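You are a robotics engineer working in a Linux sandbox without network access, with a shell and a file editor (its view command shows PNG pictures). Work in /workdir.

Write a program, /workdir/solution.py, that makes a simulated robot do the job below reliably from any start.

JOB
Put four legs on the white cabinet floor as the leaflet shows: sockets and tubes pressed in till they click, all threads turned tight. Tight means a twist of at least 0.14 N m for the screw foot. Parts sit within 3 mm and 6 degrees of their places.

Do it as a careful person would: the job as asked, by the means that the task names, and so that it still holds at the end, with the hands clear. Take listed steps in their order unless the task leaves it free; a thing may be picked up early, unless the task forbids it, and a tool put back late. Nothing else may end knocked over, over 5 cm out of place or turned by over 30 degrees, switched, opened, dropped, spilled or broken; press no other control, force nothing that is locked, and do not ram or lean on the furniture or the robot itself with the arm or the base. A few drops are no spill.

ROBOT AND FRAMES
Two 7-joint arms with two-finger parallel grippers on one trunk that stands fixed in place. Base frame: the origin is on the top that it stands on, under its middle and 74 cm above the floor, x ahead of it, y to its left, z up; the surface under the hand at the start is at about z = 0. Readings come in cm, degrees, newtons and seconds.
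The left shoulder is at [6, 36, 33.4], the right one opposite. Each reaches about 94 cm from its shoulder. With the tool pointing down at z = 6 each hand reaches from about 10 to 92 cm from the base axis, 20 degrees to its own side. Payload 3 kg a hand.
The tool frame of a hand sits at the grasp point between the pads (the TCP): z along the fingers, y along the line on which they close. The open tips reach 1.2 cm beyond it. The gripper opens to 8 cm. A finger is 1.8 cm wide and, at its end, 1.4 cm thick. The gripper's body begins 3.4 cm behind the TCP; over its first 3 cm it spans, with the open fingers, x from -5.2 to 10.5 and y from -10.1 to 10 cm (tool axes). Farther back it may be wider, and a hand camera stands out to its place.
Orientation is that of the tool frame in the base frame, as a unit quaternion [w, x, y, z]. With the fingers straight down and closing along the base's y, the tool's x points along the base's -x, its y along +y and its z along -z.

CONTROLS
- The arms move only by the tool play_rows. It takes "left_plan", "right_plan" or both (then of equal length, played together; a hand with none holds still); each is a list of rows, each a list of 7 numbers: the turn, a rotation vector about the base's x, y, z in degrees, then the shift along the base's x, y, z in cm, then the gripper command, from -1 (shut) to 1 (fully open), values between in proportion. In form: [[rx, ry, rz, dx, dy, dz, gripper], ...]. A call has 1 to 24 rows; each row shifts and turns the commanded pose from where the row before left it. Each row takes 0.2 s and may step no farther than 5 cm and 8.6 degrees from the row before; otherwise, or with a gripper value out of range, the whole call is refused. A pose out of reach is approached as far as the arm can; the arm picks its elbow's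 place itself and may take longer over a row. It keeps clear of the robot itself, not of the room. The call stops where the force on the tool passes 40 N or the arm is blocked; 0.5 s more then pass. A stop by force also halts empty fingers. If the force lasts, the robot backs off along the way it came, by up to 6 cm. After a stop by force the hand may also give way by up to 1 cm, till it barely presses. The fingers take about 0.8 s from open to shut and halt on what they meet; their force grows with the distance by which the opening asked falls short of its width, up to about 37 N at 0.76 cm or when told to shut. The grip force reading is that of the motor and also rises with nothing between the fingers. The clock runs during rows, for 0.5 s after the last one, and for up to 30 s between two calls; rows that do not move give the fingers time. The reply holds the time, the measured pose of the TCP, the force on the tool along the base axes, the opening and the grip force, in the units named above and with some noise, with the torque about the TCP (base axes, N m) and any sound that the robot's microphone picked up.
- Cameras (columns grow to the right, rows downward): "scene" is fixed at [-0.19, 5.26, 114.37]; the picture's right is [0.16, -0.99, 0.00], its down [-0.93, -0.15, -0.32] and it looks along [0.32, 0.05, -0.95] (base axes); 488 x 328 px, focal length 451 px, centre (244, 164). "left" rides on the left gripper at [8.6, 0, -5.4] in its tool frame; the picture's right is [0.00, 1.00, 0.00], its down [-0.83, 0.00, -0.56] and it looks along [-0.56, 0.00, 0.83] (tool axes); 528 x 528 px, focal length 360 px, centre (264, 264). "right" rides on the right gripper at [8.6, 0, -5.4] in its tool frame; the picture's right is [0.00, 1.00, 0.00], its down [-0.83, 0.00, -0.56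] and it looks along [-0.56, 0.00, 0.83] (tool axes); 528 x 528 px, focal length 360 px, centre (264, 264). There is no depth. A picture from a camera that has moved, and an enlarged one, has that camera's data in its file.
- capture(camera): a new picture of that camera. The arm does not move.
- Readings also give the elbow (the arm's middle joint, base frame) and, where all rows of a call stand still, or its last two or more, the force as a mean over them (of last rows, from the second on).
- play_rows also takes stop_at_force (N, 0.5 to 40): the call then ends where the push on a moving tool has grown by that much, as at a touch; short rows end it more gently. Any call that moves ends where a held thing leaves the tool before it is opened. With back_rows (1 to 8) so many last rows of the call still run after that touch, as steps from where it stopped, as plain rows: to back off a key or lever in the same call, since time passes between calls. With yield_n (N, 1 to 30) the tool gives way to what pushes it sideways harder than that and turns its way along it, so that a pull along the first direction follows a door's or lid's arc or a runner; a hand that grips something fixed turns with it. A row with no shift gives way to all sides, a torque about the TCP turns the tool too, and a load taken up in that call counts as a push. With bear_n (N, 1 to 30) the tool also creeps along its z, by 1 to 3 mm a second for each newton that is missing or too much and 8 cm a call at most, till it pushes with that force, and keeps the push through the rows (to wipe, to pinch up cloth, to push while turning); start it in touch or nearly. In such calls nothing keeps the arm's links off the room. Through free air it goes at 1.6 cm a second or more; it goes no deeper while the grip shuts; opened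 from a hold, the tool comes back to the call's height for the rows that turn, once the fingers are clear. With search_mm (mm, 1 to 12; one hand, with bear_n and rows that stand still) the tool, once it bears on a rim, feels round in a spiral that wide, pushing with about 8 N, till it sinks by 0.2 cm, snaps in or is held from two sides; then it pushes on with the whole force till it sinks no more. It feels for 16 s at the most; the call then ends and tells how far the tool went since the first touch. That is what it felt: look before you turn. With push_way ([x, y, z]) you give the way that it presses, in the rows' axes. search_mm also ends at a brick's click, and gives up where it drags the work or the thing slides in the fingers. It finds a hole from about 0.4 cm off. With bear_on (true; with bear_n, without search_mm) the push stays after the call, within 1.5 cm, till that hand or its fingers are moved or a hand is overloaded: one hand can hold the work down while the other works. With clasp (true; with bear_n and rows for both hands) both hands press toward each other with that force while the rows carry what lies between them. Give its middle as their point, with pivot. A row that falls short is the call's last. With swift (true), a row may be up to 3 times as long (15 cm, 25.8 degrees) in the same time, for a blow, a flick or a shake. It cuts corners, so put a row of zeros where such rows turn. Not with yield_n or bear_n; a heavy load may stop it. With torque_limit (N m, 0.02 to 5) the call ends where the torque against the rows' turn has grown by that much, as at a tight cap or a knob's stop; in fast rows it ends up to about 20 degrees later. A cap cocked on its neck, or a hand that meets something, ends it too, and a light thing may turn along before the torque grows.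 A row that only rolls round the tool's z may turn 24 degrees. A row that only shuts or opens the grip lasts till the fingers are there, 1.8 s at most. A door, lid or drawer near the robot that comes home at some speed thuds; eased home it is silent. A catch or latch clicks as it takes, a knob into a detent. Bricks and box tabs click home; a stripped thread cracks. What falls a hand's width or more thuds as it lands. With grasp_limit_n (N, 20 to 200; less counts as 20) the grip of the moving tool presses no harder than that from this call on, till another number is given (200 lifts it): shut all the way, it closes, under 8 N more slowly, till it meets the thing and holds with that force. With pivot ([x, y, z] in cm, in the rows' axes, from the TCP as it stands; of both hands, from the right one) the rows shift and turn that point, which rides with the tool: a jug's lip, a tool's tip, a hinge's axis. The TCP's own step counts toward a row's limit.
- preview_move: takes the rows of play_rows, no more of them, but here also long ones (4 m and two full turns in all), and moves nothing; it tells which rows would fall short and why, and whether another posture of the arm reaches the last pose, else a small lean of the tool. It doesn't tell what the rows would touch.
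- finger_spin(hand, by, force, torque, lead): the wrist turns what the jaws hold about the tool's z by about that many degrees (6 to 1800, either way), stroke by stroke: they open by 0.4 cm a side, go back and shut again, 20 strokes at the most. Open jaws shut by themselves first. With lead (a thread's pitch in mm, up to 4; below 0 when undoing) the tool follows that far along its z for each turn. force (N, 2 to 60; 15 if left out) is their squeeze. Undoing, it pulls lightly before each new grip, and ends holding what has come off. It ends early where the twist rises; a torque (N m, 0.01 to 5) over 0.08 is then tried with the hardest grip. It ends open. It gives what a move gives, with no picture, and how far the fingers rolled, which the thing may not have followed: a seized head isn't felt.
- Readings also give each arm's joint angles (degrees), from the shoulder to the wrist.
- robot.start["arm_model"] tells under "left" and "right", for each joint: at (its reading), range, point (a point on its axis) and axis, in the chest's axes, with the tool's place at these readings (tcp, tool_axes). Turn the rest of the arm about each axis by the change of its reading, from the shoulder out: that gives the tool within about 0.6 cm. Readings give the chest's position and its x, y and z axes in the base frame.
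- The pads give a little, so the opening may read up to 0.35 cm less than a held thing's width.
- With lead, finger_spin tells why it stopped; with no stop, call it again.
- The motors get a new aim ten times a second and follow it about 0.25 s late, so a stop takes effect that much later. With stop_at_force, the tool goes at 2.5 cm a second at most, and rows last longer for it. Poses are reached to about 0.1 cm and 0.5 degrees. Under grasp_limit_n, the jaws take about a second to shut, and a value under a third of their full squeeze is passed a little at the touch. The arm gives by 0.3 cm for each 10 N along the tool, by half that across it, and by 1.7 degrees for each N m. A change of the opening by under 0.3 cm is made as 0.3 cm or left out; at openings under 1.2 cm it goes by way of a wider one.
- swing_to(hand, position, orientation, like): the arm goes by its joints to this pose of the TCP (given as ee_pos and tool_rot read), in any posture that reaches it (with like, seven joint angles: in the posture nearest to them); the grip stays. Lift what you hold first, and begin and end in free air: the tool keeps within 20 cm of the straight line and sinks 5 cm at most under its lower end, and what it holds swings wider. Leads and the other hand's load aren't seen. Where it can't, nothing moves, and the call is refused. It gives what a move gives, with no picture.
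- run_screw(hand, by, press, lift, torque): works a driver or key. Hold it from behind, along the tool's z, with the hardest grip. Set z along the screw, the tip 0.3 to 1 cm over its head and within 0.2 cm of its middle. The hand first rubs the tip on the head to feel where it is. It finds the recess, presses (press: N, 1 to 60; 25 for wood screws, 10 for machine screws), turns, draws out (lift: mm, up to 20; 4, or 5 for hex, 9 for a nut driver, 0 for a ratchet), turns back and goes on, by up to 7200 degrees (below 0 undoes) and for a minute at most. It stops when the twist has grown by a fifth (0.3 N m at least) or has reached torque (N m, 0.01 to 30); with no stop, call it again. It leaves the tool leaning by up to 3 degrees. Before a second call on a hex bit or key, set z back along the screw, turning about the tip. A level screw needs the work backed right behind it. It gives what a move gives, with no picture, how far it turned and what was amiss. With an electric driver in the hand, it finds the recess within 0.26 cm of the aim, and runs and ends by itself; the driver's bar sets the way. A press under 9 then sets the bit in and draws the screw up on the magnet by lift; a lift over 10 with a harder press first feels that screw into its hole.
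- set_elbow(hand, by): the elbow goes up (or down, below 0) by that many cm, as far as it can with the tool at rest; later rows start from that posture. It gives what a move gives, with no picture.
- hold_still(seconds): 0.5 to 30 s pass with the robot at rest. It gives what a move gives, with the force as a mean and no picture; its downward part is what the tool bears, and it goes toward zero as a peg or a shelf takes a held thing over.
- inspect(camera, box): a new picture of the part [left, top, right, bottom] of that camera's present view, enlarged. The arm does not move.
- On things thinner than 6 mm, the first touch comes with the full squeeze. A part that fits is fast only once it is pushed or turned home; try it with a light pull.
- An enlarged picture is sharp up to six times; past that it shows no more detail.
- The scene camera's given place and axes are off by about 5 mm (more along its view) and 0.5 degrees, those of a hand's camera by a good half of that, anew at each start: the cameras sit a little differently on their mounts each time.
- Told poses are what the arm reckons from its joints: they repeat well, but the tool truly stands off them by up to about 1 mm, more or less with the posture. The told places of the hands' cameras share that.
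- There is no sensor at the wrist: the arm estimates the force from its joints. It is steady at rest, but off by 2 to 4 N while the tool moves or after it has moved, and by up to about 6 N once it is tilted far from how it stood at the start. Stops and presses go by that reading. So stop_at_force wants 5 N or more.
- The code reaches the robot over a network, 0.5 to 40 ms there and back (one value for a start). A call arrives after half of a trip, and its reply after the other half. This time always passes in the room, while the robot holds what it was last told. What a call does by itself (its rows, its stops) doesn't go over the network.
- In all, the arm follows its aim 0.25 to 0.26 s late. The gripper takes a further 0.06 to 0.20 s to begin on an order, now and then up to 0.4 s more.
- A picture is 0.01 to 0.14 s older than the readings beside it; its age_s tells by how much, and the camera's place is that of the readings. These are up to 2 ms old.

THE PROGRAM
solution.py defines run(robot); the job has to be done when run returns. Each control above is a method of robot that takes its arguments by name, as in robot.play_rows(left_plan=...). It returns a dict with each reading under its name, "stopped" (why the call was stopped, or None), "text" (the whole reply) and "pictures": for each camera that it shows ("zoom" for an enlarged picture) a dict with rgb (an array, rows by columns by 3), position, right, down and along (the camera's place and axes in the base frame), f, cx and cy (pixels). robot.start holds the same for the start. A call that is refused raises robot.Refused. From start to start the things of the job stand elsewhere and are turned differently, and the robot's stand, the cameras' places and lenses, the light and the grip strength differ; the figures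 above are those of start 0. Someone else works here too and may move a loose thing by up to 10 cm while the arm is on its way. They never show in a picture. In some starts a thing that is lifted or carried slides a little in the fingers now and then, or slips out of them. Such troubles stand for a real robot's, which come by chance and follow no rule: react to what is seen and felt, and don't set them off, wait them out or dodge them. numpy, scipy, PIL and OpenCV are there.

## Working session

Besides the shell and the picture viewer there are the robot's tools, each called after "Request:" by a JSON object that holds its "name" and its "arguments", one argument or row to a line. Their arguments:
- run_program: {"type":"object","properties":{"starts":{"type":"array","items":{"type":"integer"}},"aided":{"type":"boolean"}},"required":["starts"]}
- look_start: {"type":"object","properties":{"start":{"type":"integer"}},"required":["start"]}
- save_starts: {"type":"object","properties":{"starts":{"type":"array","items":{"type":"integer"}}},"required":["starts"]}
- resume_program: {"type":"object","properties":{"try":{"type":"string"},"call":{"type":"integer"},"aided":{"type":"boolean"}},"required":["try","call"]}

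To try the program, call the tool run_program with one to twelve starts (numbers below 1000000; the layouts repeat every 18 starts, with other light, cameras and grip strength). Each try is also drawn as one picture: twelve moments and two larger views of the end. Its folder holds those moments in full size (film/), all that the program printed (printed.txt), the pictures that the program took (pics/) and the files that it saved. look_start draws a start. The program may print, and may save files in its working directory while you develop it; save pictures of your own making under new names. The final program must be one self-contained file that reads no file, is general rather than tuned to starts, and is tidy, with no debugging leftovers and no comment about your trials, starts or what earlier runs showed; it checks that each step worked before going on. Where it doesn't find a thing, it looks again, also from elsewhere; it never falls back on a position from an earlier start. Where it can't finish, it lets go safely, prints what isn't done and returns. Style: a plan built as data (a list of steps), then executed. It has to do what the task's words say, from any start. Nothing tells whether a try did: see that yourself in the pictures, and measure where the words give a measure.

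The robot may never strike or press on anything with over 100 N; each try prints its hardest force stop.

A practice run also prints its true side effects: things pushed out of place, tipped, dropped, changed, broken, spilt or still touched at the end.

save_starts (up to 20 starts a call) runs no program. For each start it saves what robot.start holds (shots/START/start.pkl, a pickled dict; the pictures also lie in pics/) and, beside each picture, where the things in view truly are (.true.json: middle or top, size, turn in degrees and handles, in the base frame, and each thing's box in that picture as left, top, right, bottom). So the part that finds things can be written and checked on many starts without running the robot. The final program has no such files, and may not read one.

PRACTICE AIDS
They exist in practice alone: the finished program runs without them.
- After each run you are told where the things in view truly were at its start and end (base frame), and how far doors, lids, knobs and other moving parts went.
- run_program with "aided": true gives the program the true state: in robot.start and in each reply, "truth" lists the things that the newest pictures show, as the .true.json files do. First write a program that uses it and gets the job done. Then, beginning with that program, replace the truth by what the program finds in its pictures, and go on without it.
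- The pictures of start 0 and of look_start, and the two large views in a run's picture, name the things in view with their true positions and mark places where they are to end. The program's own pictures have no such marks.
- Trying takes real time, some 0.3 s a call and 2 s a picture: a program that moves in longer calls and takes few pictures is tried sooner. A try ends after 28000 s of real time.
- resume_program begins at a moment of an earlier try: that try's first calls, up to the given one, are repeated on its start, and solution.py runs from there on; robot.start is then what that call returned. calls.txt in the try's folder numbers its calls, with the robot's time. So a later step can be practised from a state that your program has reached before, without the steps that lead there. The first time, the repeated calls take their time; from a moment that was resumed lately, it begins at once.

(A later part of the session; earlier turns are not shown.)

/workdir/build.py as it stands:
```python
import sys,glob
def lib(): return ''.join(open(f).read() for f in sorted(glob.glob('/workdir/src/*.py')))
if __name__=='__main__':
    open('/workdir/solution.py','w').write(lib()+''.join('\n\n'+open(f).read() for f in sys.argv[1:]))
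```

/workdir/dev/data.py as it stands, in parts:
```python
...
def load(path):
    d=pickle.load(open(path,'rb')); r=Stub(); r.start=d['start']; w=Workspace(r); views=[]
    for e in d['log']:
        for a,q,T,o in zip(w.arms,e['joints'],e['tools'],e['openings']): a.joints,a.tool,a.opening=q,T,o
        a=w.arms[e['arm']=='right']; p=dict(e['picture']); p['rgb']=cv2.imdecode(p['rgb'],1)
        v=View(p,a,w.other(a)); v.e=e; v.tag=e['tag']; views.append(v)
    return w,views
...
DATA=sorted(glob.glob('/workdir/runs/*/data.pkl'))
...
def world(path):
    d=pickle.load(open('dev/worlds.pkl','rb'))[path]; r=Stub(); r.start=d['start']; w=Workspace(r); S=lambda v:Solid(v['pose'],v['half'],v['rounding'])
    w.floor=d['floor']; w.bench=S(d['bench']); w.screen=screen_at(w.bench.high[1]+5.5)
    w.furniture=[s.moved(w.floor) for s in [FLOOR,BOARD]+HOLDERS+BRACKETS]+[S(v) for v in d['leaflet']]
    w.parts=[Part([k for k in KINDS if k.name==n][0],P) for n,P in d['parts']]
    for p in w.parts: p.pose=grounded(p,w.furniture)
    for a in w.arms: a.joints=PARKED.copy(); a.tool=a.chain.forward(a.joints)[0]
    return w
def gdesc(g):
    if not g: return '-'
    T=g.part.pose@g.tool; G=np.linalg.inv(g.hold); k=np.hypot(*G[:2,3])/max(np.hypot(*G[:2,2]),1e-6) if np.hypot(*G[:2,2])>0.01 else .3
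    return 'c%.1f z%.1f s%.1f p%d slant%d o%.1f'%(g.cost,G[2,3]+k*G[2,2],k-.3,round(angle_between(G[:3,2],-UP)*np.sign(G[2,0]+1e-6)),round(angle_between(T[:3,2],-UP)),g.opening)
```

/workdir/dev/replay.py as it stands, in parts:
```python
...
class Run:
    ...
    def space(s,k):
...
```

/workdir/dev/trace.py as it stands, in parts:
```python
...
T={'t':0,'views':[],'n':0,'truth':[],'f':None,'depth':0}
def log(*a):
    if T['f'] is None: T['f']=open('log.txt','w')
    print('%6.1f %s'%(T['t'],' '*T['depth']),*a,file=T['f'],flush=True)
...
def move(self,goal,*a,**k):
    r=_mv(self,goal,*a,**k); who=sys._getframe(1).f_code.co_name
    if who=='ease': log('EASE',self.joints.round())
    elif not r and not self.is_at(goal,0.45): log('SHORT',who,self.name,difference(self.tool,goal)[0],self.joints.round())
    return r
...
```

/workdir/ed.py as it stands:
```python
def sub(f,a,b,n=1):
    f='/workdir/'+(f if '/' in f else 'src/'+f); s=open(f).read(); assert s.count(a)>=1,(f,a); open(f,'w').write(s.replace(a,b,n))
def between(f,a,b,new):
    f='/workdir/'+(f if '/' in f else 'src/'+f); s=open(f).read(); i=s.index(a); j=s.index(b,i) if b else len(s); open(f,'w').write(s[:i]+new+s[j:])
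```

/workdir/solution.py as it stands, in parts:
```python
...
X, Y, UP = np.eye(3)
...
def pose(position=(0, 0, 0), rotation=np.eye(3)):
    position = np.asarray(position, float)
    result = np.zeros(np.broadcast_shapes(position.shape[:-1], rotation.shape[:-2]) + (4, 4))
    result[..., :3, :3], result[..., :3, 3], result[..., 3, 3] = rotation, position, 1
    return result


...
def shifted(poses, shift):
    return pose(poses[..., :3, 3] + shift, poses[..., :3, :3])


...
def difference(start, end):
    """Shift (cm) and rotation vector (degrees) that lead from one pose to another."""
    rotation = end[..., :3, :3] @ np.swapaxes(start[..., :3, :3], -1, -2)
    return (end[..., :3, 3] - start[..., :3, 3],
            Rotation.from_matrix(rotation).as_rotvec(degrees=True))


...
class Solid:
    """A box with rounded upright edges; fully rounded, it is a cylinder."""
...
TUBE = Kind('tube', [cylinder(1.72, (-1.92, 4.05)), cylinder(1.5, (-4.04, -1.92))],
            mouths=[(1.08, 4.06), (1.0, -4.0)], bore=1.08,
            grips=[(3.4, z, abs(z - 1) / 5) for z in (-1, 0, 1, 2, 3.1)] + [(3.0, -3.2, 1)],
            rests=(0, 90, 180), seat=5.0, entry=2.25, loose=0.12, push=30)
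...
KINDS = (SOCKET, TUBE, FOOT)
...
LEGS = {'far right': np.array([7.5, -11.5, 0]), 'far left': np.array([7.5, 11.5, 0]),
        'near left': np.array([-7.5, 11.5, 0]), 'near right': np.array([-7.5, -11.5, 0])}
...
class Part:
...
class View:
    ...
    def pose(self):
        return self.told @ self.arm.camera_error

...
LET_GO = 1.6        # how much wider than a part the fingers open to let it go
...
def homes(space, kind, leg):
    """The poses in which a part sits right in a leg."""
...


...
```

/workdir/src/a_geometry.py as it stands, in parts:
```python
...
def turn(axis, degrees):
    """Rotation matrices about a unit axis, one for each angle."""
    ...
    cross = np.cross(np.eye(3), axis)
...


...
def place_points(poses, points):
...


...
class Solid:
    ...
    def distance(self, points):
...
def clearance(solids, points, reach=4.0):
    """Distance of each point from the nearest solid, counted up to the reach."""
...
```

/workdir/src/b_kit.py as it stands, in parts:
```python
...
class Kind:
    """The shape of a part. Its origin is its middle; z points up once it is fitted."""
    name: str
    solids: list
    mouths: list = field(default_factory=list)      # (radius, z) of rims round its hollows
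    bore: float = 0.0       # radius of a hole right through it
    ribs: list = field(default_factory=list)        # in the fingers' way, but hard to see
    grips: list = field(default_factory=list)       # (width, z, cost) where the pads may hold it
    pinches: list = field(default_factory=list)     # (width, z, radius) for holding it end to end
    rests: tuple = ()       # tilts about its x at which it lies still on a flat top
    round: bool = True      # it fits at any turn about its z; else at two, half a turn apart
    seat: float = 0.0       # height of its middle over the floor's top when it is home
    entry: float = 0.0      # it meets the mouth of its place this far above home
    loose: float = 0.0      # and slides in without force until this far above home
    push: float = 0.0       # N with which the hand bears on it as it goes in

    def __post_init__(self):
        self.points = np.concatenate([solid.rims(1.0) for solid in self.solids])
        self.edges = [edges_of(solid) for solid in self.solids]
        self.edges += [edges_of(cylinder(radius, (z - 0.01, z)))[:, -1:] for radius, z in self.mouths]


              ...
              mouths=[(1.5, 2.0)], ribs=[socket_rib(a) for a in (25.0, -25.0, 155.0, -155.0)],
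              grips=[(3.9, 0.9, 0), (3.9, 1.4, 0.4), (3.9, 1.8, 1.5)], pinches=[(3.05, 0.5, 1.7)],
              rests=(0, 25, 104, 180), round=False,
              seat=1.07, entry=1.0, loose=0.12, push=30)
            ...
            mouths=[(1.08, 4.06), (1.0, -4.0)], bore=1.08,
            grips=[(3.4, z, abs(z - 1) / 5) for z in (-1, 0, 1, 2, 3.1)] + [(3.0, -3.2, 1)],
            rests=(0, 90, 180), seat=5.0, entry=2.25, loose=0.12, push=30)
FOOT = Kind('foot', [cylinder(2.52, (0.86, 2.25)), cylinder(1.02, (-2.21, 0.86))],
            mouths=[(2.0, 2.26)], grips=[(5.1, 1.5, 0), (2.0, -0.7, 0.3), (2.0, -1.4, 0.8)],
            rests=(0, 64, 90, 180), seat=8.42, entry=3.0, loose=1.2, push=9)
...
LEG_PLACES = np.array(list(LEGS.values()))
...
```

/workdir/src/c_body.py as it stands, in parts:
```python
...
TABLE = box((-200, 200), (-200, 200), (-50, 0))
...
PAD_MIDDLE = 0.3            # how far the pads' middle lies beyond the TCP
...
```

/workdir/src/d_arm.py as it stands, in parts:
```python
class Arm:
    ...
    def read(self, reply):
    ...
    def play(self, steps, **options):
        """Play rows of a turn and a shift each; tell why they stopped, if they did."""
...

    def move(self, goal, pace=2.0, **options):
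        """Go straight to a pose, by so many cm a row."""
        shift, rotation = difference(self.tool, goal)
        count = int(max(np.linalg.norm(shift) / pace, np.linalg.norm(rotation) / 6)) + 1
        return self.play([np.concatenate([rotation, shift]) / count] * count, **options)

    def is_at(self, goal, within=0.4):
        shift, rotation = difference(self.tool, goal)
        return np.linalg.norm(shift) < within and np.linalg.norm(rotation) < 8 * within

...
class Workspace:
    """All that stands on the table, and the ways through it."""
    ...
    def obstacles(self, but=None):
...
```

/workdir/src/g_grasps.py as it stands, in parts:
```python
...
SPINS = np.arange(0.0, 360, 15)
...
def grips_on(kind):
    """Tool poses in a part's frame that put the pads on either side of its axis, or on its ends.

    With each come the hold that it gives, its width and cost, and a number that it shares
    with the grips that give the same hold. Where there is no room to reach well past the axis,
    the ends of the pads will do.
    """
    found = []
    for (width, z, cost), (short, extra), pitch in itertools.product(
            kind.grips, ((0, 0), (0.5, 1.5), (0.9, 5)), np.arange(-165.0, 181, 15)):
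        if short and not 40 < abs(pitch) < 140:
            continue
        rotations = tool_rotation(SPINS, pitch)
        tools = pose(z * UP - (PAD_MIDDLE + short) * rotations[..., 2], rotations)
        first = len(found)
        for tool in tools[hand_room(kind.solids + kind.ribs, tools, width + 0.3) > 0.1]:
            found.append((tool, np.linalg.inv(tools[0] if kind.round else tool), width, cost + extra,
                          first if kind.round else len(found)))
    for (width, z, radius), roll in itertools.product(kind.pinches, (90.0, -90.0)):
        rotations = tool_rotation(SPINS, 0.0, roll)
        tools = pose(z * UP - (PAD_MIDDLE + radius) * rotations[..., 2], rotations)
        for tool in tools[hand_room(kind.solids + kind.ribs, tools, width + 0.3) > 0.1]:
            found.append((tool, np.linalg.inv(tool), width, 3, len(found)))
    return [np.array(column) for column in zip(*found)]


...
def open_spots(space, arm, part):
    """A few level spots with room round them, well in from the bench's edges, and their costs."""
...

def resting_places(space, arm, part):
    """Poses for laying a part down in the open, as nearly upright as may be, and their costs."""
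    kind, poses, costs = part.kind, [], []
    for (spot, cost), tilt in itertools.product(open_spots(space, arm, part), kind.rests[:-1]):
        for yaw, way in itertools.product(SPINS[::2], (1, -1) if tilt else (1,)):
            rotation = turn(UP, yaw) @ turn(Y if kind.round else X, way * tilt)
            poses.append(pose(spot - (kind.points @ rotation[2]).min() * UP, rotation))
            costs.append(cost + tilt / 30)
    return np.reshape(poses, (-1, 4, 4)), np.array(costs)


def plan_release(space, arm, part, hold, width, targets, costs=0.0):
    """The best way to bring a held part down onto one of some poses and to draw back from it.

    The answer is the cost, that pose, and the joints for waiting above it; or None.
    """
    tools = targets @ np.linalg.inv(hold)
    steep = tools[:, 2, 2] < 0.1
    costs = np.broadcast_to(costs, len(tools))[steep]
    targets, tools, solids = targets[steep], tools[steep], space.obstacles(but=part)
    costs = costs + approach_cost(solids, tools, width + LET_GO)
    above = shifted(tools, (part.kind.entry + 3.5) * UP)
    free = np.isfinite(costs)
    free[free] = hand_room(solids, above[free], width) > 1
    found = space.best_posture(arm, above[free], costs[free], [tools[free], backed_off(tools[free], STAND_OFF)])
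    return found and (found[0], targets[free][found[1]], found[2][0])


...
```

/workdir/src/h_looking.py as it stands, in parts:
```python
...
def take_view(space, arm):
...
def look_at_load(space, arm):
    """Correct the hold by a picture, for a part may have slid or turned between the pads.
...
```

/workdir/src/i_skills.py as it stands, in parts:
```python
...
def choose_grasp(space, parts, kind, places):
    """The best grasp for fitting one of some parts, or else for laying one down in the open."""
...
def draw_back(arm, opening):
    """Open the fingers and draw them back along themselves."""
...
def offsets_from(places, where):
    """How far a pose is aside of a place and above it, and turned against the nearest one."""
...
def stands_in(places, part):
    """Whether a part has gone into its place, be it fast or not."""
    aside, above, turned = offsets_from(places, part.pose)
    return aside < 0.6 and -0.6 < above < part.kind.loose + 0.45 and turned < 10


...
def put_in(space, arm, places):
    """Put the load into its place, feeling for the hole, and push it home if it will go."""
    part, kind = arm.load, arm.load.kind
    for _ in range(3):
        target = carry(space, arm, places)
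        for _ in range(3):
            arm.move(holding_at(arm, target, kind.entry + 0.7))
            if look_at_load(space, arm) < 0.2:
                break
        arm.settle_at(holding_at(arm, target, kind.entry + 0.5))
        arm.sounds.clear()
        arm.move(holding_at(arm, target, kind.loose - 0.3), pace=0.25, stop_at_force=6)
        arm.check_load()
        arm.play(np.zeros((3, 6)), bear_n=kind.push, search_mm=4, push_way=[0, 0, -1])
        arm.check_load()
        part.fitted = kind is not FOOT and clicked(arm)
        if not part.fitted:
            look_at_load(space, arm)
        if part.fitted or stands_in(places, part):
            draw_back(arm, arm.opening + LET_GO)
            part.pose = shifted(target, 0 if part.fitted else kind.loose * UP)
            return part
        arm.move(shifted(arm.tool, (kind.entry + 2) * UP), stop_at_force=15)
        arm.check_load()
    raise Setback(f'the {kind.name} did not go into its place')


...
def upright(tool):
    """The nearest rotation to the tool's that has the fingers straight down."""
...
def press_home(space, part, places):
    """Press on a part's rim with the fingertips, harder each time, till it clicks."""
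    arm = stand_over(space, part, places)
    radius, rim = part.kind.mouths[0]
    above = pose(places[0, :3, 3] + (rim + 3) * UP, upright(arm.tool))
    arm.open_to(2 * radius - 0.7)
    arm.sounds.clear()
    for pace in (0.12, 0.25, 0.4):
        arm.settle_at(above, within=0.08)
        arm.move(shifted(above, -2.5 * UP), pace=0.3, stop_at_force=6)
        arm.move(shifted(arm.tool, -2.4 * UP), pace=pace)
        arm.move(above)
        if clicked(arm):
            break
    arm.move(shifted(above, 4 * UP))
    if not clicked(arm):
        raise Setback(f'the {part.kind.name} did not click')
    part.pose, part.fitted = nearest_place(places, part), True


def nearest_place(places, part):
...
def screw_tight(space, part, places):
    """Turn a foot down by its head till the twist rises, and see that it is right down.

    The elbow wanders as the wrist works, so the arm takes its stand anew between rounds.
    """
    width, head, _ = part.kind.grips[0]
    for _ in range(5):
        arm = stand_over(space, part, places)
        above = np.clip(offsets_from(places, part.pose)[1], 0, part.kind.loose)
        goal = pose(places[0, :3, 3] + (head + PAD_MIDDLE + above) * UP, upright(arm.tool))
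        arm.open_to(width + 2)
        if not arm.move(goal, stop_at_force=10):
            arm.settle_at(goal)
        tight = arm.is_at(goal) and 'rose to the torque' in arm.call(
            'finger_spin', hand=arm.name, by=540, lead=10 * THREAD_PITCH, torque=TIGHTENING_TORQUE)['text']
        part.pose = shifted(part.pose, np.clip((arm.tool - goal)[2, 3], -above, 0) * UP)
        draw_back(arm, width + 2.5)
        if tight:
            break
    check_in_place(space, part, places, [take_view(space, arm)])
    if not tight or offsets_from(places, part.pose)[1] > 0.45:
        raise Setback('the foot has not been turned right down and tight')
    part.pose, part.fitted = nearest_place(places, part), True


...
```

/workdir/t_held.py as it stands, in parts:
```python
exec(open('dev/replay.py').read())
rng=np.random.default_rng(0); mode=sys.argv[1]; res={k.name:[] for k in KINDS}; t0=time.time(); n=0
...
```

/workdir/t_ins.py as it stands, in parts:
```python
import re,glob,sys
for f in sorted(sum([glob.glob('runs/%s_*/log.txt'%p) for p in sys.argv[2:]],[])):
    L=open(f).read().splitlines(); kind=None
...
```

View /workdir/pics/m1.png

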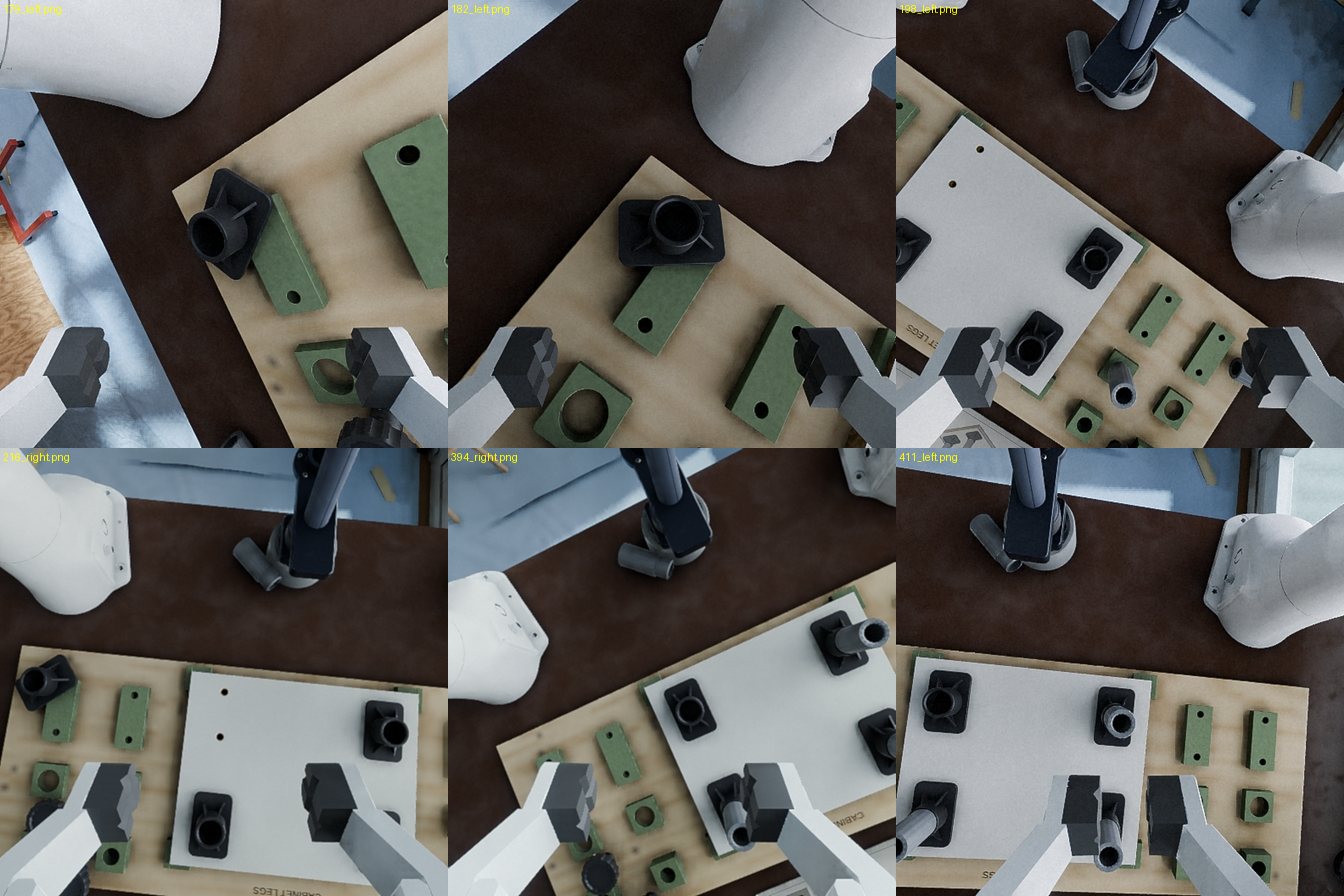

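```bash
cd /workdir && for d in runs/024_* runs/027_*; do echo "$(basename $d) picks $(grep -c 'pick_up ->' $d/log.txt) slid $(grep -c SLID $d/log.txt) | $(grep SETBACK $d/log.txt | sed 's/.*: //; s/ view.*//; s/the //g' | uniq -c | sed 's/  */ /g' | tr '\n' ';' | cut -c1-260)"; done
cat > t.py <<'E'
exec(open('dev/replay.py').read())
import re
for d in sorted(glob.glob('runs/024_*')+glob.glob('runs/027_*')):
    L=open(d+'/log.txt').read().splitlines(); r=None
    for i,l in enumerate(L):
        if 'slipped' in l and 'SETBACK' in l:
            r=r or Run(d.split('/')[1]); k=int(re.search(r'view (\d+)',l).group(1)); kind=re.search(r'the (\w+) slipped',l).group(1)
            pk=[x for x in L[:i] if 'pick_up ' in x and '->' not in x][-1]
            before={tuple(t['centre']) for e in r.views[max(0,k-14):k+1] for t in e['truth'] if kind in t['name']}
            after={(tuple(t['centre']),t['tilt']) for e in r.views[k+1:k+11] for t in e['truth'] if kind in t['name'] and tuple(t['centre']) not in before}
            print(d[5:],re.search(r'SETBACK in (\w+)',l).group(1),re.sub(r' +',' ',pk)[17:100],'->',after)
E
OMP_NUM_THREADS=1 python t.py
```

```text
024_start0 picks 12 slid 0 |  2 foot has not been turned right down and tight;
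024_start1 picks 17 slid 0 |  1 socket slipped out of fingers; 1 socket cannot be put down as it is held; 3 foot has not been turned right down and tight; 1 foot slipped out of fingers; 1 foot has not been turned right down and tight;
024_start2 picks 7 slid 0 |  1 fingers did not close on tube as planned; 2 right arm refused way that was planned; 1 fingers did not close on tube as planned; 3 no free way was found for right arm;
024_start3 picks 12 slid 0 |  3 left arm refused way that was planned; 2 foot has not been turned right down and tight;
024_start5 picks 12 slid 0 |  1 socket was not recognised from close by; 1 fingers did not close on socket as planned; 2 fingers did not close on tube as planned; 2 foot has not been turned right down and tight; 1 socket of far right leg was not seen to sit right;
024_start6 picks 14 slid 0 |  1 a foot no longer lies where it was seen; 2 foot has not been turned right down and tight;
024_start7 picks 13 slid 0 |  1 right arm refused way that was planned; 1 fingers did not close on socket as planned; 2 foot has not been turned right down and tight;
024_start9 picks 13 slid 0 |  1 fingers did not close on socket as planned; 1 foot has not been turned right down and tight;
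027_start10 picks 14 slid 0 |  1 fingers did not close on socket as planned;
027_start11 picks 7 slid 1 |  1 a tube no longer lies where it was seen; 2 no tube lies so that it can be grasped; 2 no tube was found; 1 no tube lies so that it can be grasped; 1 no tube was found; 1 no tube lies so that it can be grasped;
027_start12 picks 14 slid 3 |  1 a tube no longer lies where it was seen;
027_start13 picks 7 slid 1 |  2 socket slipped out of fingers; 5 no socket lies so that it can be grasped;
027_start14 picks 15 slid 1 |  1 no tube was found; 1 foot cannot be put down as it is held; 1 foot slipped out of fingers;
027_start15 picks 14 slid 0 | 
027_start16 picks 14 slid 0 |  1 socket slipped out of fingers; 1 fingers did not close on tube as planned; 1 tube slipped out of fingers; 1 a tube no longer lies where it was seen;
027_start17 picks 13 slid 3 |  1 tube slipped out of fingers;
027_start2 picks 15 slid 3 |  5 tube did not go into its place; 1 held thing left tool; commanded pose is now measured one; 1 tube slipped out of fingers; 1 fingers did not close on tube as planned;
027_start4 picks 16 slid 2 |  1 fingers did not close on foot as planned; 1 foot slipped out of fingers;
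027_start8 picks 12 slid 0 | 
024_start1 carry ft socket [ 19.53 -22.55 2.91] t15 q0.95 fit c1.6 w3.9 z1.4 s0.0 p30 slant16 o6.1 -> {((20.0, -21.7, 2.9), 16)}
024_start1 carry ght foot [ 59.62 -32.98 1.89] t64 q0.67 fit c2.6 w5.1 z1.5 s0.0 p-30 slant34 o7.3 -> {((58.5, -17.5, 2.3), 180)}
027_start13 carry ft socket [62.98 29.15 2.08] t25 q0.96 fit c1.6 w3.9 z1.4 s0.0 p-30 slant5 o6.1 -> {((50.5, 24.1, 3.9), 104)}
027_start13 carry ft socket [60.06 28.97 2.46] t103 q0.77 ASIDE c5.2 w3.9 z1.4 s-0.0 p-60 slant43 o6. -> set()
027_start14 carry ght foot [ 43.74 -33.52 1.87] t62 q0.55 fit c2.0 w5.1 z1.5 s0.0 p-15 slant47 o7.3 -> {((44.1, -34.9, 1.9), 63)}
027_start16 pick_up ght socket [27.98 36.38 3.89] t0 q1.03 fit c2.0 w3.9 z1.4 s0.0 p15 slant15 o6.1 -> {((28.1, 36.5, 3.8), 0)}
027_start16 pick_up ft tube [60.39 43.95 1.67] t90 q0.71 ASIDE c4.7 w3.4 z-1.0 s0.0 p-90 slant0 o5.6 -> {((65.0, 44.1, 1.7), 90)}
027_start17 pick_up ght tube [38. 36.55 5.57] t1 q0.75 fit c1.8 w3.4 z2.0 s0.0 p-15 slant14 o5.6 -> set()
027_start2 carry ft tube [57.01 43.75 4.05] t0 q0.81 fit c4.6 w3.4 z2.0 s0.0 p15 slant15 o5.6 -> {((27.1, 17.1, 9.5), 2), ((36.8, -8.6, 8.5), 2), ((41.7, 13.8, 9.5), 2)}
027_start4 carry ft foot [60.17 43.96 1.89] t65 q0.70 fit c2.4 w5.1 z1.5 s-0.0 p45 slant20 o7.3 -> {((67.5, 47.2, 2.3), 180)}
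```

```bash
cd /workdir && cp -r src src_bak027 && cat ed.py build.py && grep -n "stop_at_force\|\.move(" src/*.py | cut -c1-150; python - <<'E'
import pickle
d=pickle.load(open('/workdir/runs/027_start2/trace.pkl','rb'))
print([(k,d['views'][k]['n'],d['views'][k]['t']) for k in (54,55,56)])
E
awk '$0 ~ /^ *(31[0-9]|32[0-9]|33[0-9])[ .:]/' runs/027_start2/calls.txt | cut -c1-140 | head -40
```

```text
def sub(f,a,b,n=1):
    f='/workdir/'+(f if '/' in f else 'src/'+f); s=open(f).read(); assert s.count(a)>=1,(f,a); open(f,'w').write(s.replace(a,b,n))
def between(f,a,b,new):
    f='/workdir/'+(f if '/' in f else 'src/'+f); s=open(f).read(); i=s.index(a); j=s.index(b,i) if b else len(s); open(f,'w').write(s[:i]+new+s[j:])
import sys,glob
def lib(): return ''.join(open(f).read() for f in sorted(glob.glob('/workdir/src/*.py')))
if __name__=='__main__':
    open('/workdir/solution.py','w').write(lib()+''.join('\n\n'+open(f).read() for f in sys.argv[1:]))
src/d_arm.py:61:            if self.is_at(goal, within) or self.move(goal):
src/d_arm.py:300:            arm.move(goals[np.argmax(np.where(fine, body[-1], -np.inf))], stop_at_force=15)
src/h_looking.py:63:        arm.move(shifted(arm.tool, max(0, 42 - arm.tool[2, 3]) * UP), pace=4.5)
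src/i_skills.py:70:    arm.move(backed_off(arm.tool, STAND_OFF), stop_at_force=15)
src/i_skills.py:76:    arm.move(backed_off(goal, STAND_OFF - 1))
src/i_skills.py:78:    if not arm.move(goal, stop_at_force=10):
src/i_skills.py:87:    arm.move(shifted(arm.tool, LIFT * UP), stop_at_force=20)
src/i_skills.py:113:    arm.move(holding_at(arm, target, 1.5))
src/i_skills.py:114:    arm.move(holding_at(arm, target, -0.3), pace=0.2, stop_at_force=5)
src/i_skills.py:146:            arm.move(holding_at(arm, target, kind.entry + 0.7))
src/i_skills.py:151:        arm.move(holding_at(arm, target, kind.loose - 0.3), pace=0.25, stop_at_force=6)
src/i_skills.py:162:        arm.move(shifted(arm.tool, (kind.entry + 2) * UP), stop_at_force=15)
src/i_skills.py:203:        arm.move(shifted(above, -2.5 * UP), pace=0.3, stop_at_force=6)
src/i_skills.py:204:        arm.move(shifted(arm.tool, -2.4 * UP), pace=pace)
src/i_skills.py:205:        arm.move(above)
src/i_skills.py:208:    arm.move(shifted(above, 4 * UP))
src/i_skills.py:229:        if not arm.move(goal, stop_at_force=10):
src/j_plan.py:32:                arm.move(shifted(arm.tool, -arm.tool[2, 3] * UP), stop_at_force=6)
[(54, 304, 481.1), (55, 309, 494.1), (56, 313, 498.6)]
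310 496.7 s play_rows
311 497.6 s swing_to
312 498.6 s hold_still
313 498.6 s capture
314 500.1 s play_rows
315 501.1 s hold_still
316 501.1 s capture
317 502.3 s play_rows
318 503.0 s play_rows
319 503.8 s play_rows
320 504.8 s play_rows
321 510.1 s play_rows
322 511.2 s hold_still
323 511.2 s capture
324 513.9 s play_rows
325 514.9 s swing_to
326 515.9 s hold_still
327 515.9 s capture
328 517.2 s play_rows
329 518.2 s hold_still
330 518.3 s capture
331 519.7 s play_rows
332 520.7 s play_rows
333 530.3 s play_rows
334 531.5 s play_rows
335 534.8 s play_rows
336 541.2 s swing_to
337 543.2 s swing_to
338 544.5 s swing_to
339 545.6 s swing_to
```

```bash
cd /workdir && python - <<'E'
from ed import *
between('d_arm.py','    def move(self, goal','    def is_at','''    def move(self, goal, pace=2.0, stop_at_force=15):
        """Go straight to a pose, by so many cm a row, unless something is in the way."""
        shift, rotation = difference(self.tool, goal)
        count = int(max(np.linalg.norm(shift) / pace, np.linalg.norm(rotation) / 6)) + 1
        step = np.concatenate([rotation, shift]) / count
        return self.play([step] * count, stop_at_force=stop_at_force)

''')
sub('d_arm.py','-np.inf))], stop_at_force=15)','-np.inf))])')
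sub('h_looking.py',' * UP), pace=4.5)',' * UP))')
sub('i_skills.py','STAND_OFF), stop_at_force=15)','STAND_OFF))')
sub('i_skills.py','(kind.entry + 2) * UP), stop_at_force=15)','(kind.entry + 2) * UP))')
sub('i_skills.py','above < part.kind.loose + 0.45 and','above < 0.7 * part.kind.entry and')
sub('i_skills.py','''    """Put the load into its place, feeling for the hole, and push it home if it will go."""
''','''    """Put the load into its place, feeling for the hole, and push it home if it will go.

    What has gone in part of the way is let go: if it binds, a pull would lift the floor.
    """
''')
sub('i_skills.py','''    above = pose(places[0, :3, 3] + (rim + 3) * UP, upright(arm.tool))''','''    above = pose(places[0, :3, 3] + (rim + 3.5) * UP, upright(arm.tool))''')
sub('i_skills.py','shifted(above, -2.5 * UP), pace=0.3','shifted(above, -3 * UP), pace=0.3')
sub('i_skills.py','-2.4 * UP), pace=pace)','-2.4 * UP), pace=pace, stop_at_force=40)')
E
cat > dev/resume.py <<'E'
# resume helper: rebuild the workspace from a saved view state and go on with the plan
def restore(robot,name,k):
    d=pickle.load(open('/workdir/runs/%s/trace.pkl'%name,'rb')) if False else STATE
    for key in ('arm_model','chest position'):
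        if key not in robot.start: robot.start[key]=d['start'][key]
    st=d['state']; w=Workspace(robot); S=lambda v:v and Solid(*v)
    w.floor=st['floor']; w.bench=S(st['bench']); w.screen=S(st['screen']); w.furniture=[S(v) for v in st['furniture']]; w.leaflet=[S(v) for v in st['leaflet']]; w.misses=list(st['misses'])
    w.parts=[Part([q for q in KINDS if q.name==n][0],P.copy(),f,q) for n,P,f,q in st['parts']]
    for a,e in zip(w.arms,st['arms']):
        for key in('camera_error','white','hold','grip','gripped'): setattr(a,key,e[key])
        a.load=None if e['load'] is None else w.parts[e['load']]
    return w
E
cat > mkresume.py <<'E'
"""mkresume.py RUN VIEW body.py : solution.py that restores the state at a view and runs body(space)"""
import sys,pickle,base64,build,glob
run,k,body=sys.argv[1],int(sys.argv[2]),sys.argv[3]
d=pickle.load(open(sorted(glob.glob('runs/*'+run))[-1]+'/trace.pkl','rb'))
blob=base64.b64encode(pickle.dumps(dict(start={a:d['start'][a] for a in('arm_model','chest position')},state=d['views'][k]['state']))).decode()
src=build.lib()+'\nimport pickle,base64\nSTATE=pickle.loads(base64.b64decode(%r))\n'%blob+open('dev/resume.py').read()+open(body).read()+'''
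def run(robot):
    body(restore(robot,None,None))
'''+open('dev/trace.py').read()
open('solution.py','w').write(src); print('resume at call',d['views'][k]['n'])
E
cat > dev/body1.py <<'E'
def body(space):
    arm=space.arms[0]; places=homes(space,TUBE,LEGS['far left']); part=arm.load
    look_at_load(space,arm)
    log('offsets',offsets_from(places,part.pose),stands_in(places,part))
    draw_back(arm,arm.opening+LET_GO)
    part.pose=shifted(nearest_place(places,part),TUBE.loose*UP)
    press_home(space,part,places)
    take_view(space,arm)
    log([(t['name'],t['centre'],t['tilt']) for t in T['truth'] if 'floor' in t['name'] or 'tube' in t['name']])
E
python mkresume.py 027_start2 55 dev/body1.py
```

```text
resume at call 309
```

Request:
{"name": "resume_program", "arguments": {
  "try": "027_start2",
  "call": 309,
  "aided": true
}}

```text
start 2: the program ran to its end; ended at 519 s after 16 calls; force stops 2, the hardest at 45 N; side effects: none; picture: runs/028_start2/film.png
truly, at the start (base frame, cm): leg socket middle [23.0, 26.5, 3.8], turned -90.0 degrees; leg socket middle [25.6, 44.5, 3.6], turned -88.0 degrees; leg socket middle [24.9, -44.0, 2.0], turned -74.0 degrees; leg socket middle [26.3, -30.7, 3.8], turned 33.0 degrees; leg tube middle [34.9, 30.7, 3.2], turned -144.0 degrees; leg tube middle [16.7, 49.4, 1.7], turned 49.0 degrees; leg tube middle [2.1, -22.6, 1.7], turned -162.0 degrees; leg tube middle [37.8, -30.7, 3.2], turned 157.0 degrees; screw foot middle [41.7, 26.5, 3.8], turned -90.0 degrees; screw foot middle [46.0, 34.0, 3.8], turned -25.0 degrees; screw foot middle [41.7, -22.5, 3.8], turned -90.0 degrees; screw foot middle [49.4, -40.1, 1.9], turned 55.0 degrees; leg leaflet middle [60.7, 0.2, 13.3], turned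 -92.0 degrees; cabinet floor middle [28.7, 2.0, 2.4], turned -90.0 degrees; leg kit board middle [30.5, 2.0, 1.8], turned -90.0 degrees
truly, at the end (base frame, cm): leg socket middle [36.2, -9.5, 4.3], turned -90.0 degrees; leg socket middle [21.2, -9.5, 4.3], turned -90.0 degrees; leg socket middle [21.2, 13.5, 4.3], turned -90.0 degrees; leg socket middle [36.2, 13.5, 4.3], turned -90.0 degrees; leg tube middle [36.2, -9.5, 8.3], turned 119.0 degrees; leg tube middle [2.1, -22.6, 1.7], turned -162.0 degrees; leg tube middle [36.2, 13.5, 8.3], turned 59.0 degrees; screw foot middle [41.7, -22.5, 3.8], turned -90.0 degrees; screw foot middle [49.4, -40.1, 1.9], turned 55.0 degrees; cabinet floor middle [28.7, 2.0, 2.4], turned -90.0 degrees; leg kit board middle [30.5, 2.0, 1.8], turned -90.0 degrees; leg leaflet middle [60.7, 0.2, 13.3], turned -92.0 degrees
```

```bash
cd /workdir && cat runs/028_start2/log.txt | cut -c1-220; cat runs/028_start2/calls.txt | tail -18; cat dev/data.py | head -60
```

```text
 495.1  look_at_load -> v0 moved 0.05 hold [2.71 0.   1.91] axis [-0.86  0.   -0.5 ] q0.81 err [ 0.13  0.06 -0.02] tilt 2.3/5 (0.5s cpu)
 495.1  offsets (np.float64(0.35569980689923103), np.float64(1.1812791261869258), np.float64(2.250021652810844)) True
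 495.1  let go tube [36.53 13.66  9.48] t2 q0.77 tool [36.83 13.94 12.77]
 500.1  press_home 
 505.6   check_in_place -> ([1], 'tube [36.19 13.53  8.33] t1 q0.89', array([0.01, 0.03, 1.07]), 'err [-0.01  0.03 -0.07] tilt 1.1/0') (0.0s cpu)
 511.1   . play_r [6] [36.25 13.59 13.76] F [-1.2  0.7  0.6] o1.43 ['stopped in row 10 (left hand): felt']
 514.2   . play_r [40] [36.27 13.55 13.66] F [-1.1 -0.2  0.7] o1.43 ['heard: snap', 'stopped in row 13 (left hand): the force on the tool passed its limit ']
 518.8  [('leg tube', [36.2, -9.5, 8.3], 0), ('leg tube', [16.7, 49.4, 1.7], 90), ('leg tube', [2.1, -22.6, 1.7], 90), ('leg tube', [36.2, 13.5, 8.3], 0), ('cabinet floor', [28.7, 2.0, 2.4], 0)]
 518.8  END cpu 2 views 3
308 494.1 s hold_still
309 494.1 s capture
310 495.1 s hold_still
311 495.2 s capture
312 496.8 s play_rows
313 500.1 s play_rows
314 503.2 s swing_to
315 504.6 s play_rows
316 505.6 s hold_still
317 505.6 s capture
318 507.0 s play_rows
319 508.6 s play_rows
320 511.1 s play_rows
321 514.2 s play_rows
322 515.6 s play_rows
323 517.7 s play_rows
324 518.8 s hold_still
325 518.8 s capture
import pickle, glob, time, sys
from PIL import Image
class Stub:
    class Refused(Exception): pass
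def load(path):
    d=pickle.load(open(path,'rb')); r=Stub(); r.start=d['start']; w=Workspace(r); views=[]
    for e in d['log']:
        for a,q,T,o in zip(w.arms,e['joints'],e['tools'],e['openings']): a.joints,a.tool,a.opening=q,T,o
        a=w.arms[e['arm']=='right']; p=dict(e['picture']); p['rgb']=cv2.imdecode(p['rgb'],1)
        v=View(p,a,w.other(a)); v.e=e; v.tag=e['tag']; views.append(v)
    return w,views
def truths(views,name=None):
    out=[]
    for v in views:
        for t in v.e['truth'] or []:
            if (name in t['name'] if name else t['name'].split()[-1] in('socket','tube','foot')) and all(np.linalg.norm(np.subtract(t['centre'],u['centre']))>1.5 for u in out): out.append(t)
    return out
def save(ims,cols,name='pics/m1.png'):
    ims=[np.clip(i,0,255).astype(np.uint8) for i in ims]; ims=[i if i.ndim==3 else np.dstack([i]*3) for i in ims]
    while len(ims)%cols: ims.append(ims[0]*0)
    Image.fromarray(np.vstack([np.hstack(ims[i:i+cols]) for i in range(0,len(ims),cols)])).save(name)
DATA=sorted(glob.glob('/workdir/runs/*/data.pkl'))
np.set_printoptions(suppress=True,precision=2,linewidth=170)
def prep(path,close=True):
    w,views=load(path)
    sv=[v for v in views if v.tag!='close']
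    fl=find_floor(views[0]); fl,err=calibrate(sv,fl); w.floor=fl
    for arm in w.arms: arm.white=white_of([v for v in sv if v.arm is arm],fl)
    t0=time.time()
    for v in sv: v.rate_pixels(fl)
    t1=time.time(); w.leaflet=find_leaflet(sv,fl); t2=time.time()
    for v in sv: v.rate_pixels(fl,leaflet=w.leaflet)
    w.bench=find_bench(sv,fl)
    for v in (views if close else sv): v.rate_pixels(fl,w.bench,w.leaflet)
    w.furniture=[s.moved(fl) for s in [FLOOR,BOARD]+HOLDERS+BRACKETS]+w.leaflet; w.screen=screen_at(w.bench.high[1]+5.5)
    w.times=(t1-t0,t2-t1)
    return w,views
def terr(p,ts):
    t=min(ts,key=lambda t:np.linalg.norm(p.middle-t['centre']))
    return t,p.middle-t['centre'],tilt_of(p.pose)-t['tilt']
def draw(v,p,occ=(),size=None,z=3):
    c=v.project(p.middle); h=size or int(6.5*v.focal/np.linalg.norm(v.eye-p.middle)); z=330/(2*h)
    M=np.array([[z,0,165-z*c[0]],[0,z,165-z*c[1]]]); im=cv2.warpAffine(255*np.clip(v.rgb/255,0,1)**0.6,M,(330,330),flags=cv2.INTER_CUBIC)
    o=Outline(p,v,list(occ))
    if len(o.points):
        px=v.project(place_points(p.pose,o.points))*z+M[:,2]
        for q,out in zip(px,o.outer): cv2.circle(im,tuple(np.round(q*8).astype(int)),8,(255,0,0) if out else (0,255,255),-1,shift=3)
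    return im
def world(path):
    d=pickle.load(open('dev/worlds.pkl','rb'))[path]; r=Stub(); r.start=d['start']; w=Workspace(r); S=lambda v:Solid(v['pose'],v['half'],v['rounding'])
    w.floor=d['floor']; w.bench=S(d['bench']); w.screen=screen_at(w.bench.high[1]+5.5)
    w.furniture=[s.moved(w.floor) for s in [FLOOR,BOARD]+HOLDERS+BRACKETS]+[S(v) for v in d['leaflet']]
    w.parts=[Part([k for k in KINDS if k.name==n][0],P) for n,P in d['parts']]
    for p in w.parts: p.pose=grounded(p,w.furniture)
    for a in w.arms: a.joints=PARKED.copy(); a.tool=a.chain.forward(a.joints)[0]
    return w
def gdesc(g):
    if not g: return '-'
    T=g.part.pose@g.tool; G=np.linalg.inv(g.hold); k=np.hypot(*G[:2,3])/max(np.hypot(*G[:2,2]),1e-6) if np.hypot(*G[:2,2])>0.01 else .3
    return 'c%.1f z%.1f s%.1f p%d slant%d o%.1f'%(g.cost,G[2,3]+k*G[2,2],k-.3,round(angle_between(G[:3,2],-UP)*np.sign(G[2,0]+1e-6)),round(angle_between(T[:3,2],-UP)),g.opening)
```

```bash
cd /workdir && python - <<'E'
from ed import *
sub('b_kit.py','''# (width, z, cost) where the pads may hold it''','''# (width, x, z, cost) where the pads may hold it''')
sub('b_kit.py','''    round: bool = True ''','''    topples: tuple = ()     # tilts about its y from which it falls to stand the right way up
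    round: bool = True ''')
sub('b_kit.py','''              grips=[(3.9, 0.9, 0), (3.9, 1.4, 0.4), (3.9, 1.8, 1.5)], pinches=[(3.05, 0.5, 1.7)],
              rests=(0, 25, 104, 180), round=False,''','''              grips=[(3.9, 0, 0.9, 0), (3.9, 0, 1.4, 0.4), (3.9, 0, 1.8, 1.5),
                     (5.3, 2.5, -0.8, 1.5), (5.3, -2.5, -0.8, 1.5)],
              pinches=[(3.05, 0.5, 1.7)], rests=(0, 25, 104, 180), topples=(45, 52, 60), round=False,''')
sub('b_kit.py','''grips=[(3.4, z, abs(z - 1) / 5) for z in (-1, 0, 1, 2, 3.1)] + [(3.0, -3.2, 1)],''','''grips=[(3.4, 0, z, abs(z - 1) / 5) for z in (-1, 0, 1, 2, 3.1)] + [(3.0, 0, -3.2, 1)],''')
sub('b_kit.py','''grips=[(5.1, 1.5, 0), (2.0, -0.7, 0.3), (2.0, -1.4, 0.8)],''','''grips=[(5.1, 0, 1.5, 0), (2.0, 0, -0.7, 0.3), (2.0, 0, -1.4, 0.8)],''')
sub('g_grasps.py','for (width, z, cost), (short','for (width, x, z, cost), (short')
sub('g_grasps.py','''        tools = pose(z * UP - (PAD_MIDDLE + short)''','''        tools = pose((x, 0, z) - (PAD_MIDDLE + short)''')
sub('i_skills.py','width, head, _ = part','width, _, head, _ = part')
between('g_grasps.py','def resting_places','def plan_release','''def resting_places(space, arm, part):
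    """Poses for letting a part go in the open, as nearly upright as may be, and their costs."""
    kind, poses, costs = part.kind, [], []
    leans = [(Y if kind.round else X, tilt, 0) for tilt in kind.rests[:-1]]
    leans += [(Y, tilt, 1) for tilt in kind.topples]
    for (spot, cost), (axis, tilt, gap) in itertools.product(open_spots(space, arm, part), leans):
        for yaw, way in itertools.product(SPINS[::2], (1, -1) if tilt else (1,)):
            rotation = turn(UP, yaw) @ turn(axis, way * tilt)
            poses.append(pose(spot + (gap - (kind.points @ rotation[2]).min()) * UP, rotation))
            costs.append(cost + tilt / 30 + gap)
    return np.reshape(poses, (-1, 4, 4)), np.array(costs)


''')
E
cat > t_reach.py <<'E'
"""t_reach.py KIND TILT N [seed] [touch] : how often is a part that landed at random graspable"""
import build,sys; exec(build.lib()); exec(open('dev/data.py').read())
def land(w,kind,tilt,rng,touch):
    while True:
        R=turn(UP,rng.uniform(0,360))@turn(X,float(tilt))
        xy=np.array([rng.uniform(8,68),rng.uniform(-55,55),0])
        low=(kind.points@R[2]).min()
        for h in (0,1.5,3.3):
            P=pose(xy+(h-low+0.02)*UP,R)
            S=lambda P:np.concatenate([place_points(P,kind.points),place_points(P,kind.points*[1,1,.33]),place_points(P,kind.points*[1,1,-.33])])
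            obs=w.obstacles()
            if clearance(obs,S(P)).min()>0 and clearance([TABLE]+w.furniture[:2],xy[None]+h*UP).min()<0.05: break
        else: continue
        if touch:
            d=np.cross(R[:,2],UP)*rng.choice([-1,1]) if kind is TUBE and tilt==90 else turn(UP,rng.uniform(0,360))[:,0]
            for s in range(int(touch/0.2)):
                Q=shifted(P,0.2*d)
                if h and clearance([TABLE]+w.furniture[:2],Q[None,:3,3]*[1,1,0]+h*UP).min()>0.05:
                    Q=shifted(Q,2.2*d); h2=1.5 if clearance(w.furniture[:2],Q[None,:3,3]*[1,1,0]+1.5*UP).min()<0.05 else 0
                    Q=shifted(Q,(h2-h)*UP)
                    if clearance(obs,S(Q)).min()>0: h=h2
                    else: break
                if clearance(obs,S(Q)).min()<=0: break
                P=Q
        if w.bench.distance(P[:3,3]*[1,1,0]-20*UP)<-2: return Part(kind,P,quality=1)
def setup(i,kind,rng):
    w=world(DATA[i%8]); n=rng.integers(0,4)
    order=list(KINDS); k=order.index(kind); keep=[p for p in w.parts if order.index(p.kind)>k]
    w.parts=keep+[Part(q,homes(w,q,leg)[0],True) for q in order[:k+1] for j,leg in enumerate(LEG_PLACES) if q is not kind or j<n]
    return w,homes(w,kind,LEG_PLACES[n])
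def case(name,tilt,i,seed,touch):
    kind=[k for k in KINDS if k.name==name][0]; rng=np.random.default_rng([seed,i]); w,places=setup(i,kind,rng); p=land(w,kind,tilt,rng,touch); w.parts.append(p)
    return w,p,places
if __name__=='__main__':
    name,tilt,N=sys.argv[1],int(sys.argv[2]),int(sys.argv[3]); seed=int(sys.argv[4]); touch=float(sys.argv[5]); bad=0
    for i in range(N):
        w,p,places=case(name,tilt,i,seed,touch); t0=time.time()
        g=choose_grasp(w,[p],p.kind,places); bad+=not g
        if not g or len(sys.argv)>6: print(i,name,tilt,p.middle,'axis',p.pose[:3,2],'floor',w.floor[:2,3],g and (g.arm.name,g.fitting,g.width,gdesc(g)),'%.0fs'%(time.time()-t0),flush=True)
    print(name,tilt,'ungraspable',bad,'of',N)
E
export OMP_NUM_THREADS=1; (timeout 560 python t_reach.py socket 180 16 0 0 v > a.txt 2>&1 &) ; timeout 560 python t_reach.py tube 90 60 0 20 > b.txt 2>&1; cat a.txt b.txt
```

```text
0 socket 180 [ 51.78 -35.68   2.02] axis [ 0. -0. -1.] floor [33.64 12.03] ('right', False, np.float64(5.3), 'c12.4 z3.5 s5.0 p150 slant30 o7.5') 1s
1 socket 180 [56.05 50.22  2.02] axis [-0.  0. -1.] floor [33.61  2.15] None 0s
2 socket 180 [ 27.62 -41.98   2.02] axis [ 0. -0. -1.] floor [33.68 12.04] ('right', False, np.float64(5.3), 'c16.5 z3.5 s5.0 p150 slant30 o7.5') 0s
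3 socket 180 [40.48 12.25  5.32] axis [-0. -0. -1.] floor [33.67 12.08] ('right', False, np.float64(5.3), 'c12.5 z3.5 s5.0 p150 slant30 o7.5') 0s
4 socket 180 [21.18 20.84  5.32] axis [-0. -0. -1.] floor [33.71 12.06] ('right', False, np.float64(5.3), 'c12.9 z3.5 s5.0 p150 slant30 o7.5') 0s
5 socket 180 [66.16 26.89  2.02] axis [ 0.  0. -1.] floor [28.72  2.  ] None 0s
6 socket 180 [51.73  5.05  3.52] axis [ 0. -0. -1.] floor [33.67 -7.9 ] None 0s
7 socket 180 [ 64.9  -41.37   2.02] axis [-0. -0. -1.] floor [33.71  2.06] ('right', False, np.float64(5.3), 'c13.6 z3.5 s5.0 p150 slant30 o7.5') 0s
8 socket 180 [40.09 17.06  5.32] axis [ 0.  0. -1.] floor [33.64 12.03] None 0s
9 socket 180 [22.11 18.63  5.32] axis [-0. -0. -1.] floor [33.61  2.15] ('right', False, np.float64(5.3), 'c12.8 z3.5 s5.0 p150 slant30 o7.5') 0s
10 socket 180 [36.77 16.13  5.32] axis [ 0. -0. -1.] floor [33.68 12.04] ('right', False, np.float64(5.3), 'c12.9 z3.5 s5.0 p150 slant30 o7.5') 0s
11 socket 180 [ 30.36 -39.68   2.02] axis [ 0. -0. -1.] floor [33.67 12.08] ('right', False, np.float64(5.3), 'c17.0 z3.5 s5.0 p150 slant30 o7.5') 0s
12 socket 180 [14.68 -6.85  2.02] axis [ 0. -0. -1.] floor [33.71 12.06] None 0s
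13 socket 180 [43.84 50.48  2.02] axis [-0.  0. -1.] floor [28.72  2.  ] None 0s
14 socket 180 [42.15 33.4   3.52] axis [-0.  0. -1.] floor [33.67 -7.9 ] None 0s
15 socket 180 [ 54.57 -34.68   2.02] axis [ 0.  0. -1.] floor [33.71  2.06] ('right', False, np.float64(5.3), 'c15.1 z3.5 s5.0 p150 slant30 o6.3') 0s
socket 180 ungraspable 7 of 16
33 tube 90 [5.81 3.93 1.68] axis [ 0.8  -0.59  0.  ] floor [33.61  2.15] None 3s
34 tube 90 [64.05 -9.27  1.68] axis [ 0.94 -0.35  0.  ] floor [33.68 12.04] None 3s
35 tube 90 [61.45 -7.77  1.68] axis [-0.98 -0.21  0.  ] floor [33.67 12.08] None 2s
46 tube 90 [ 51.92 -25.28   3.18] axis [-0.17  0.99  0.  ] floor [33.67 -7.9 ] None 3s
54 tube 90 [  5.38 -24.22   1.68] axis [ 0.89 -0.45  0.  ] floor [33.67 -7.9 ] None 3s
56 tube 90 [17.22  9.17  1.68] axis [-0.02  1.    0.  ] floor [33.64 12.03] None 2s
tube 90 ungraspable 6 of 60
```

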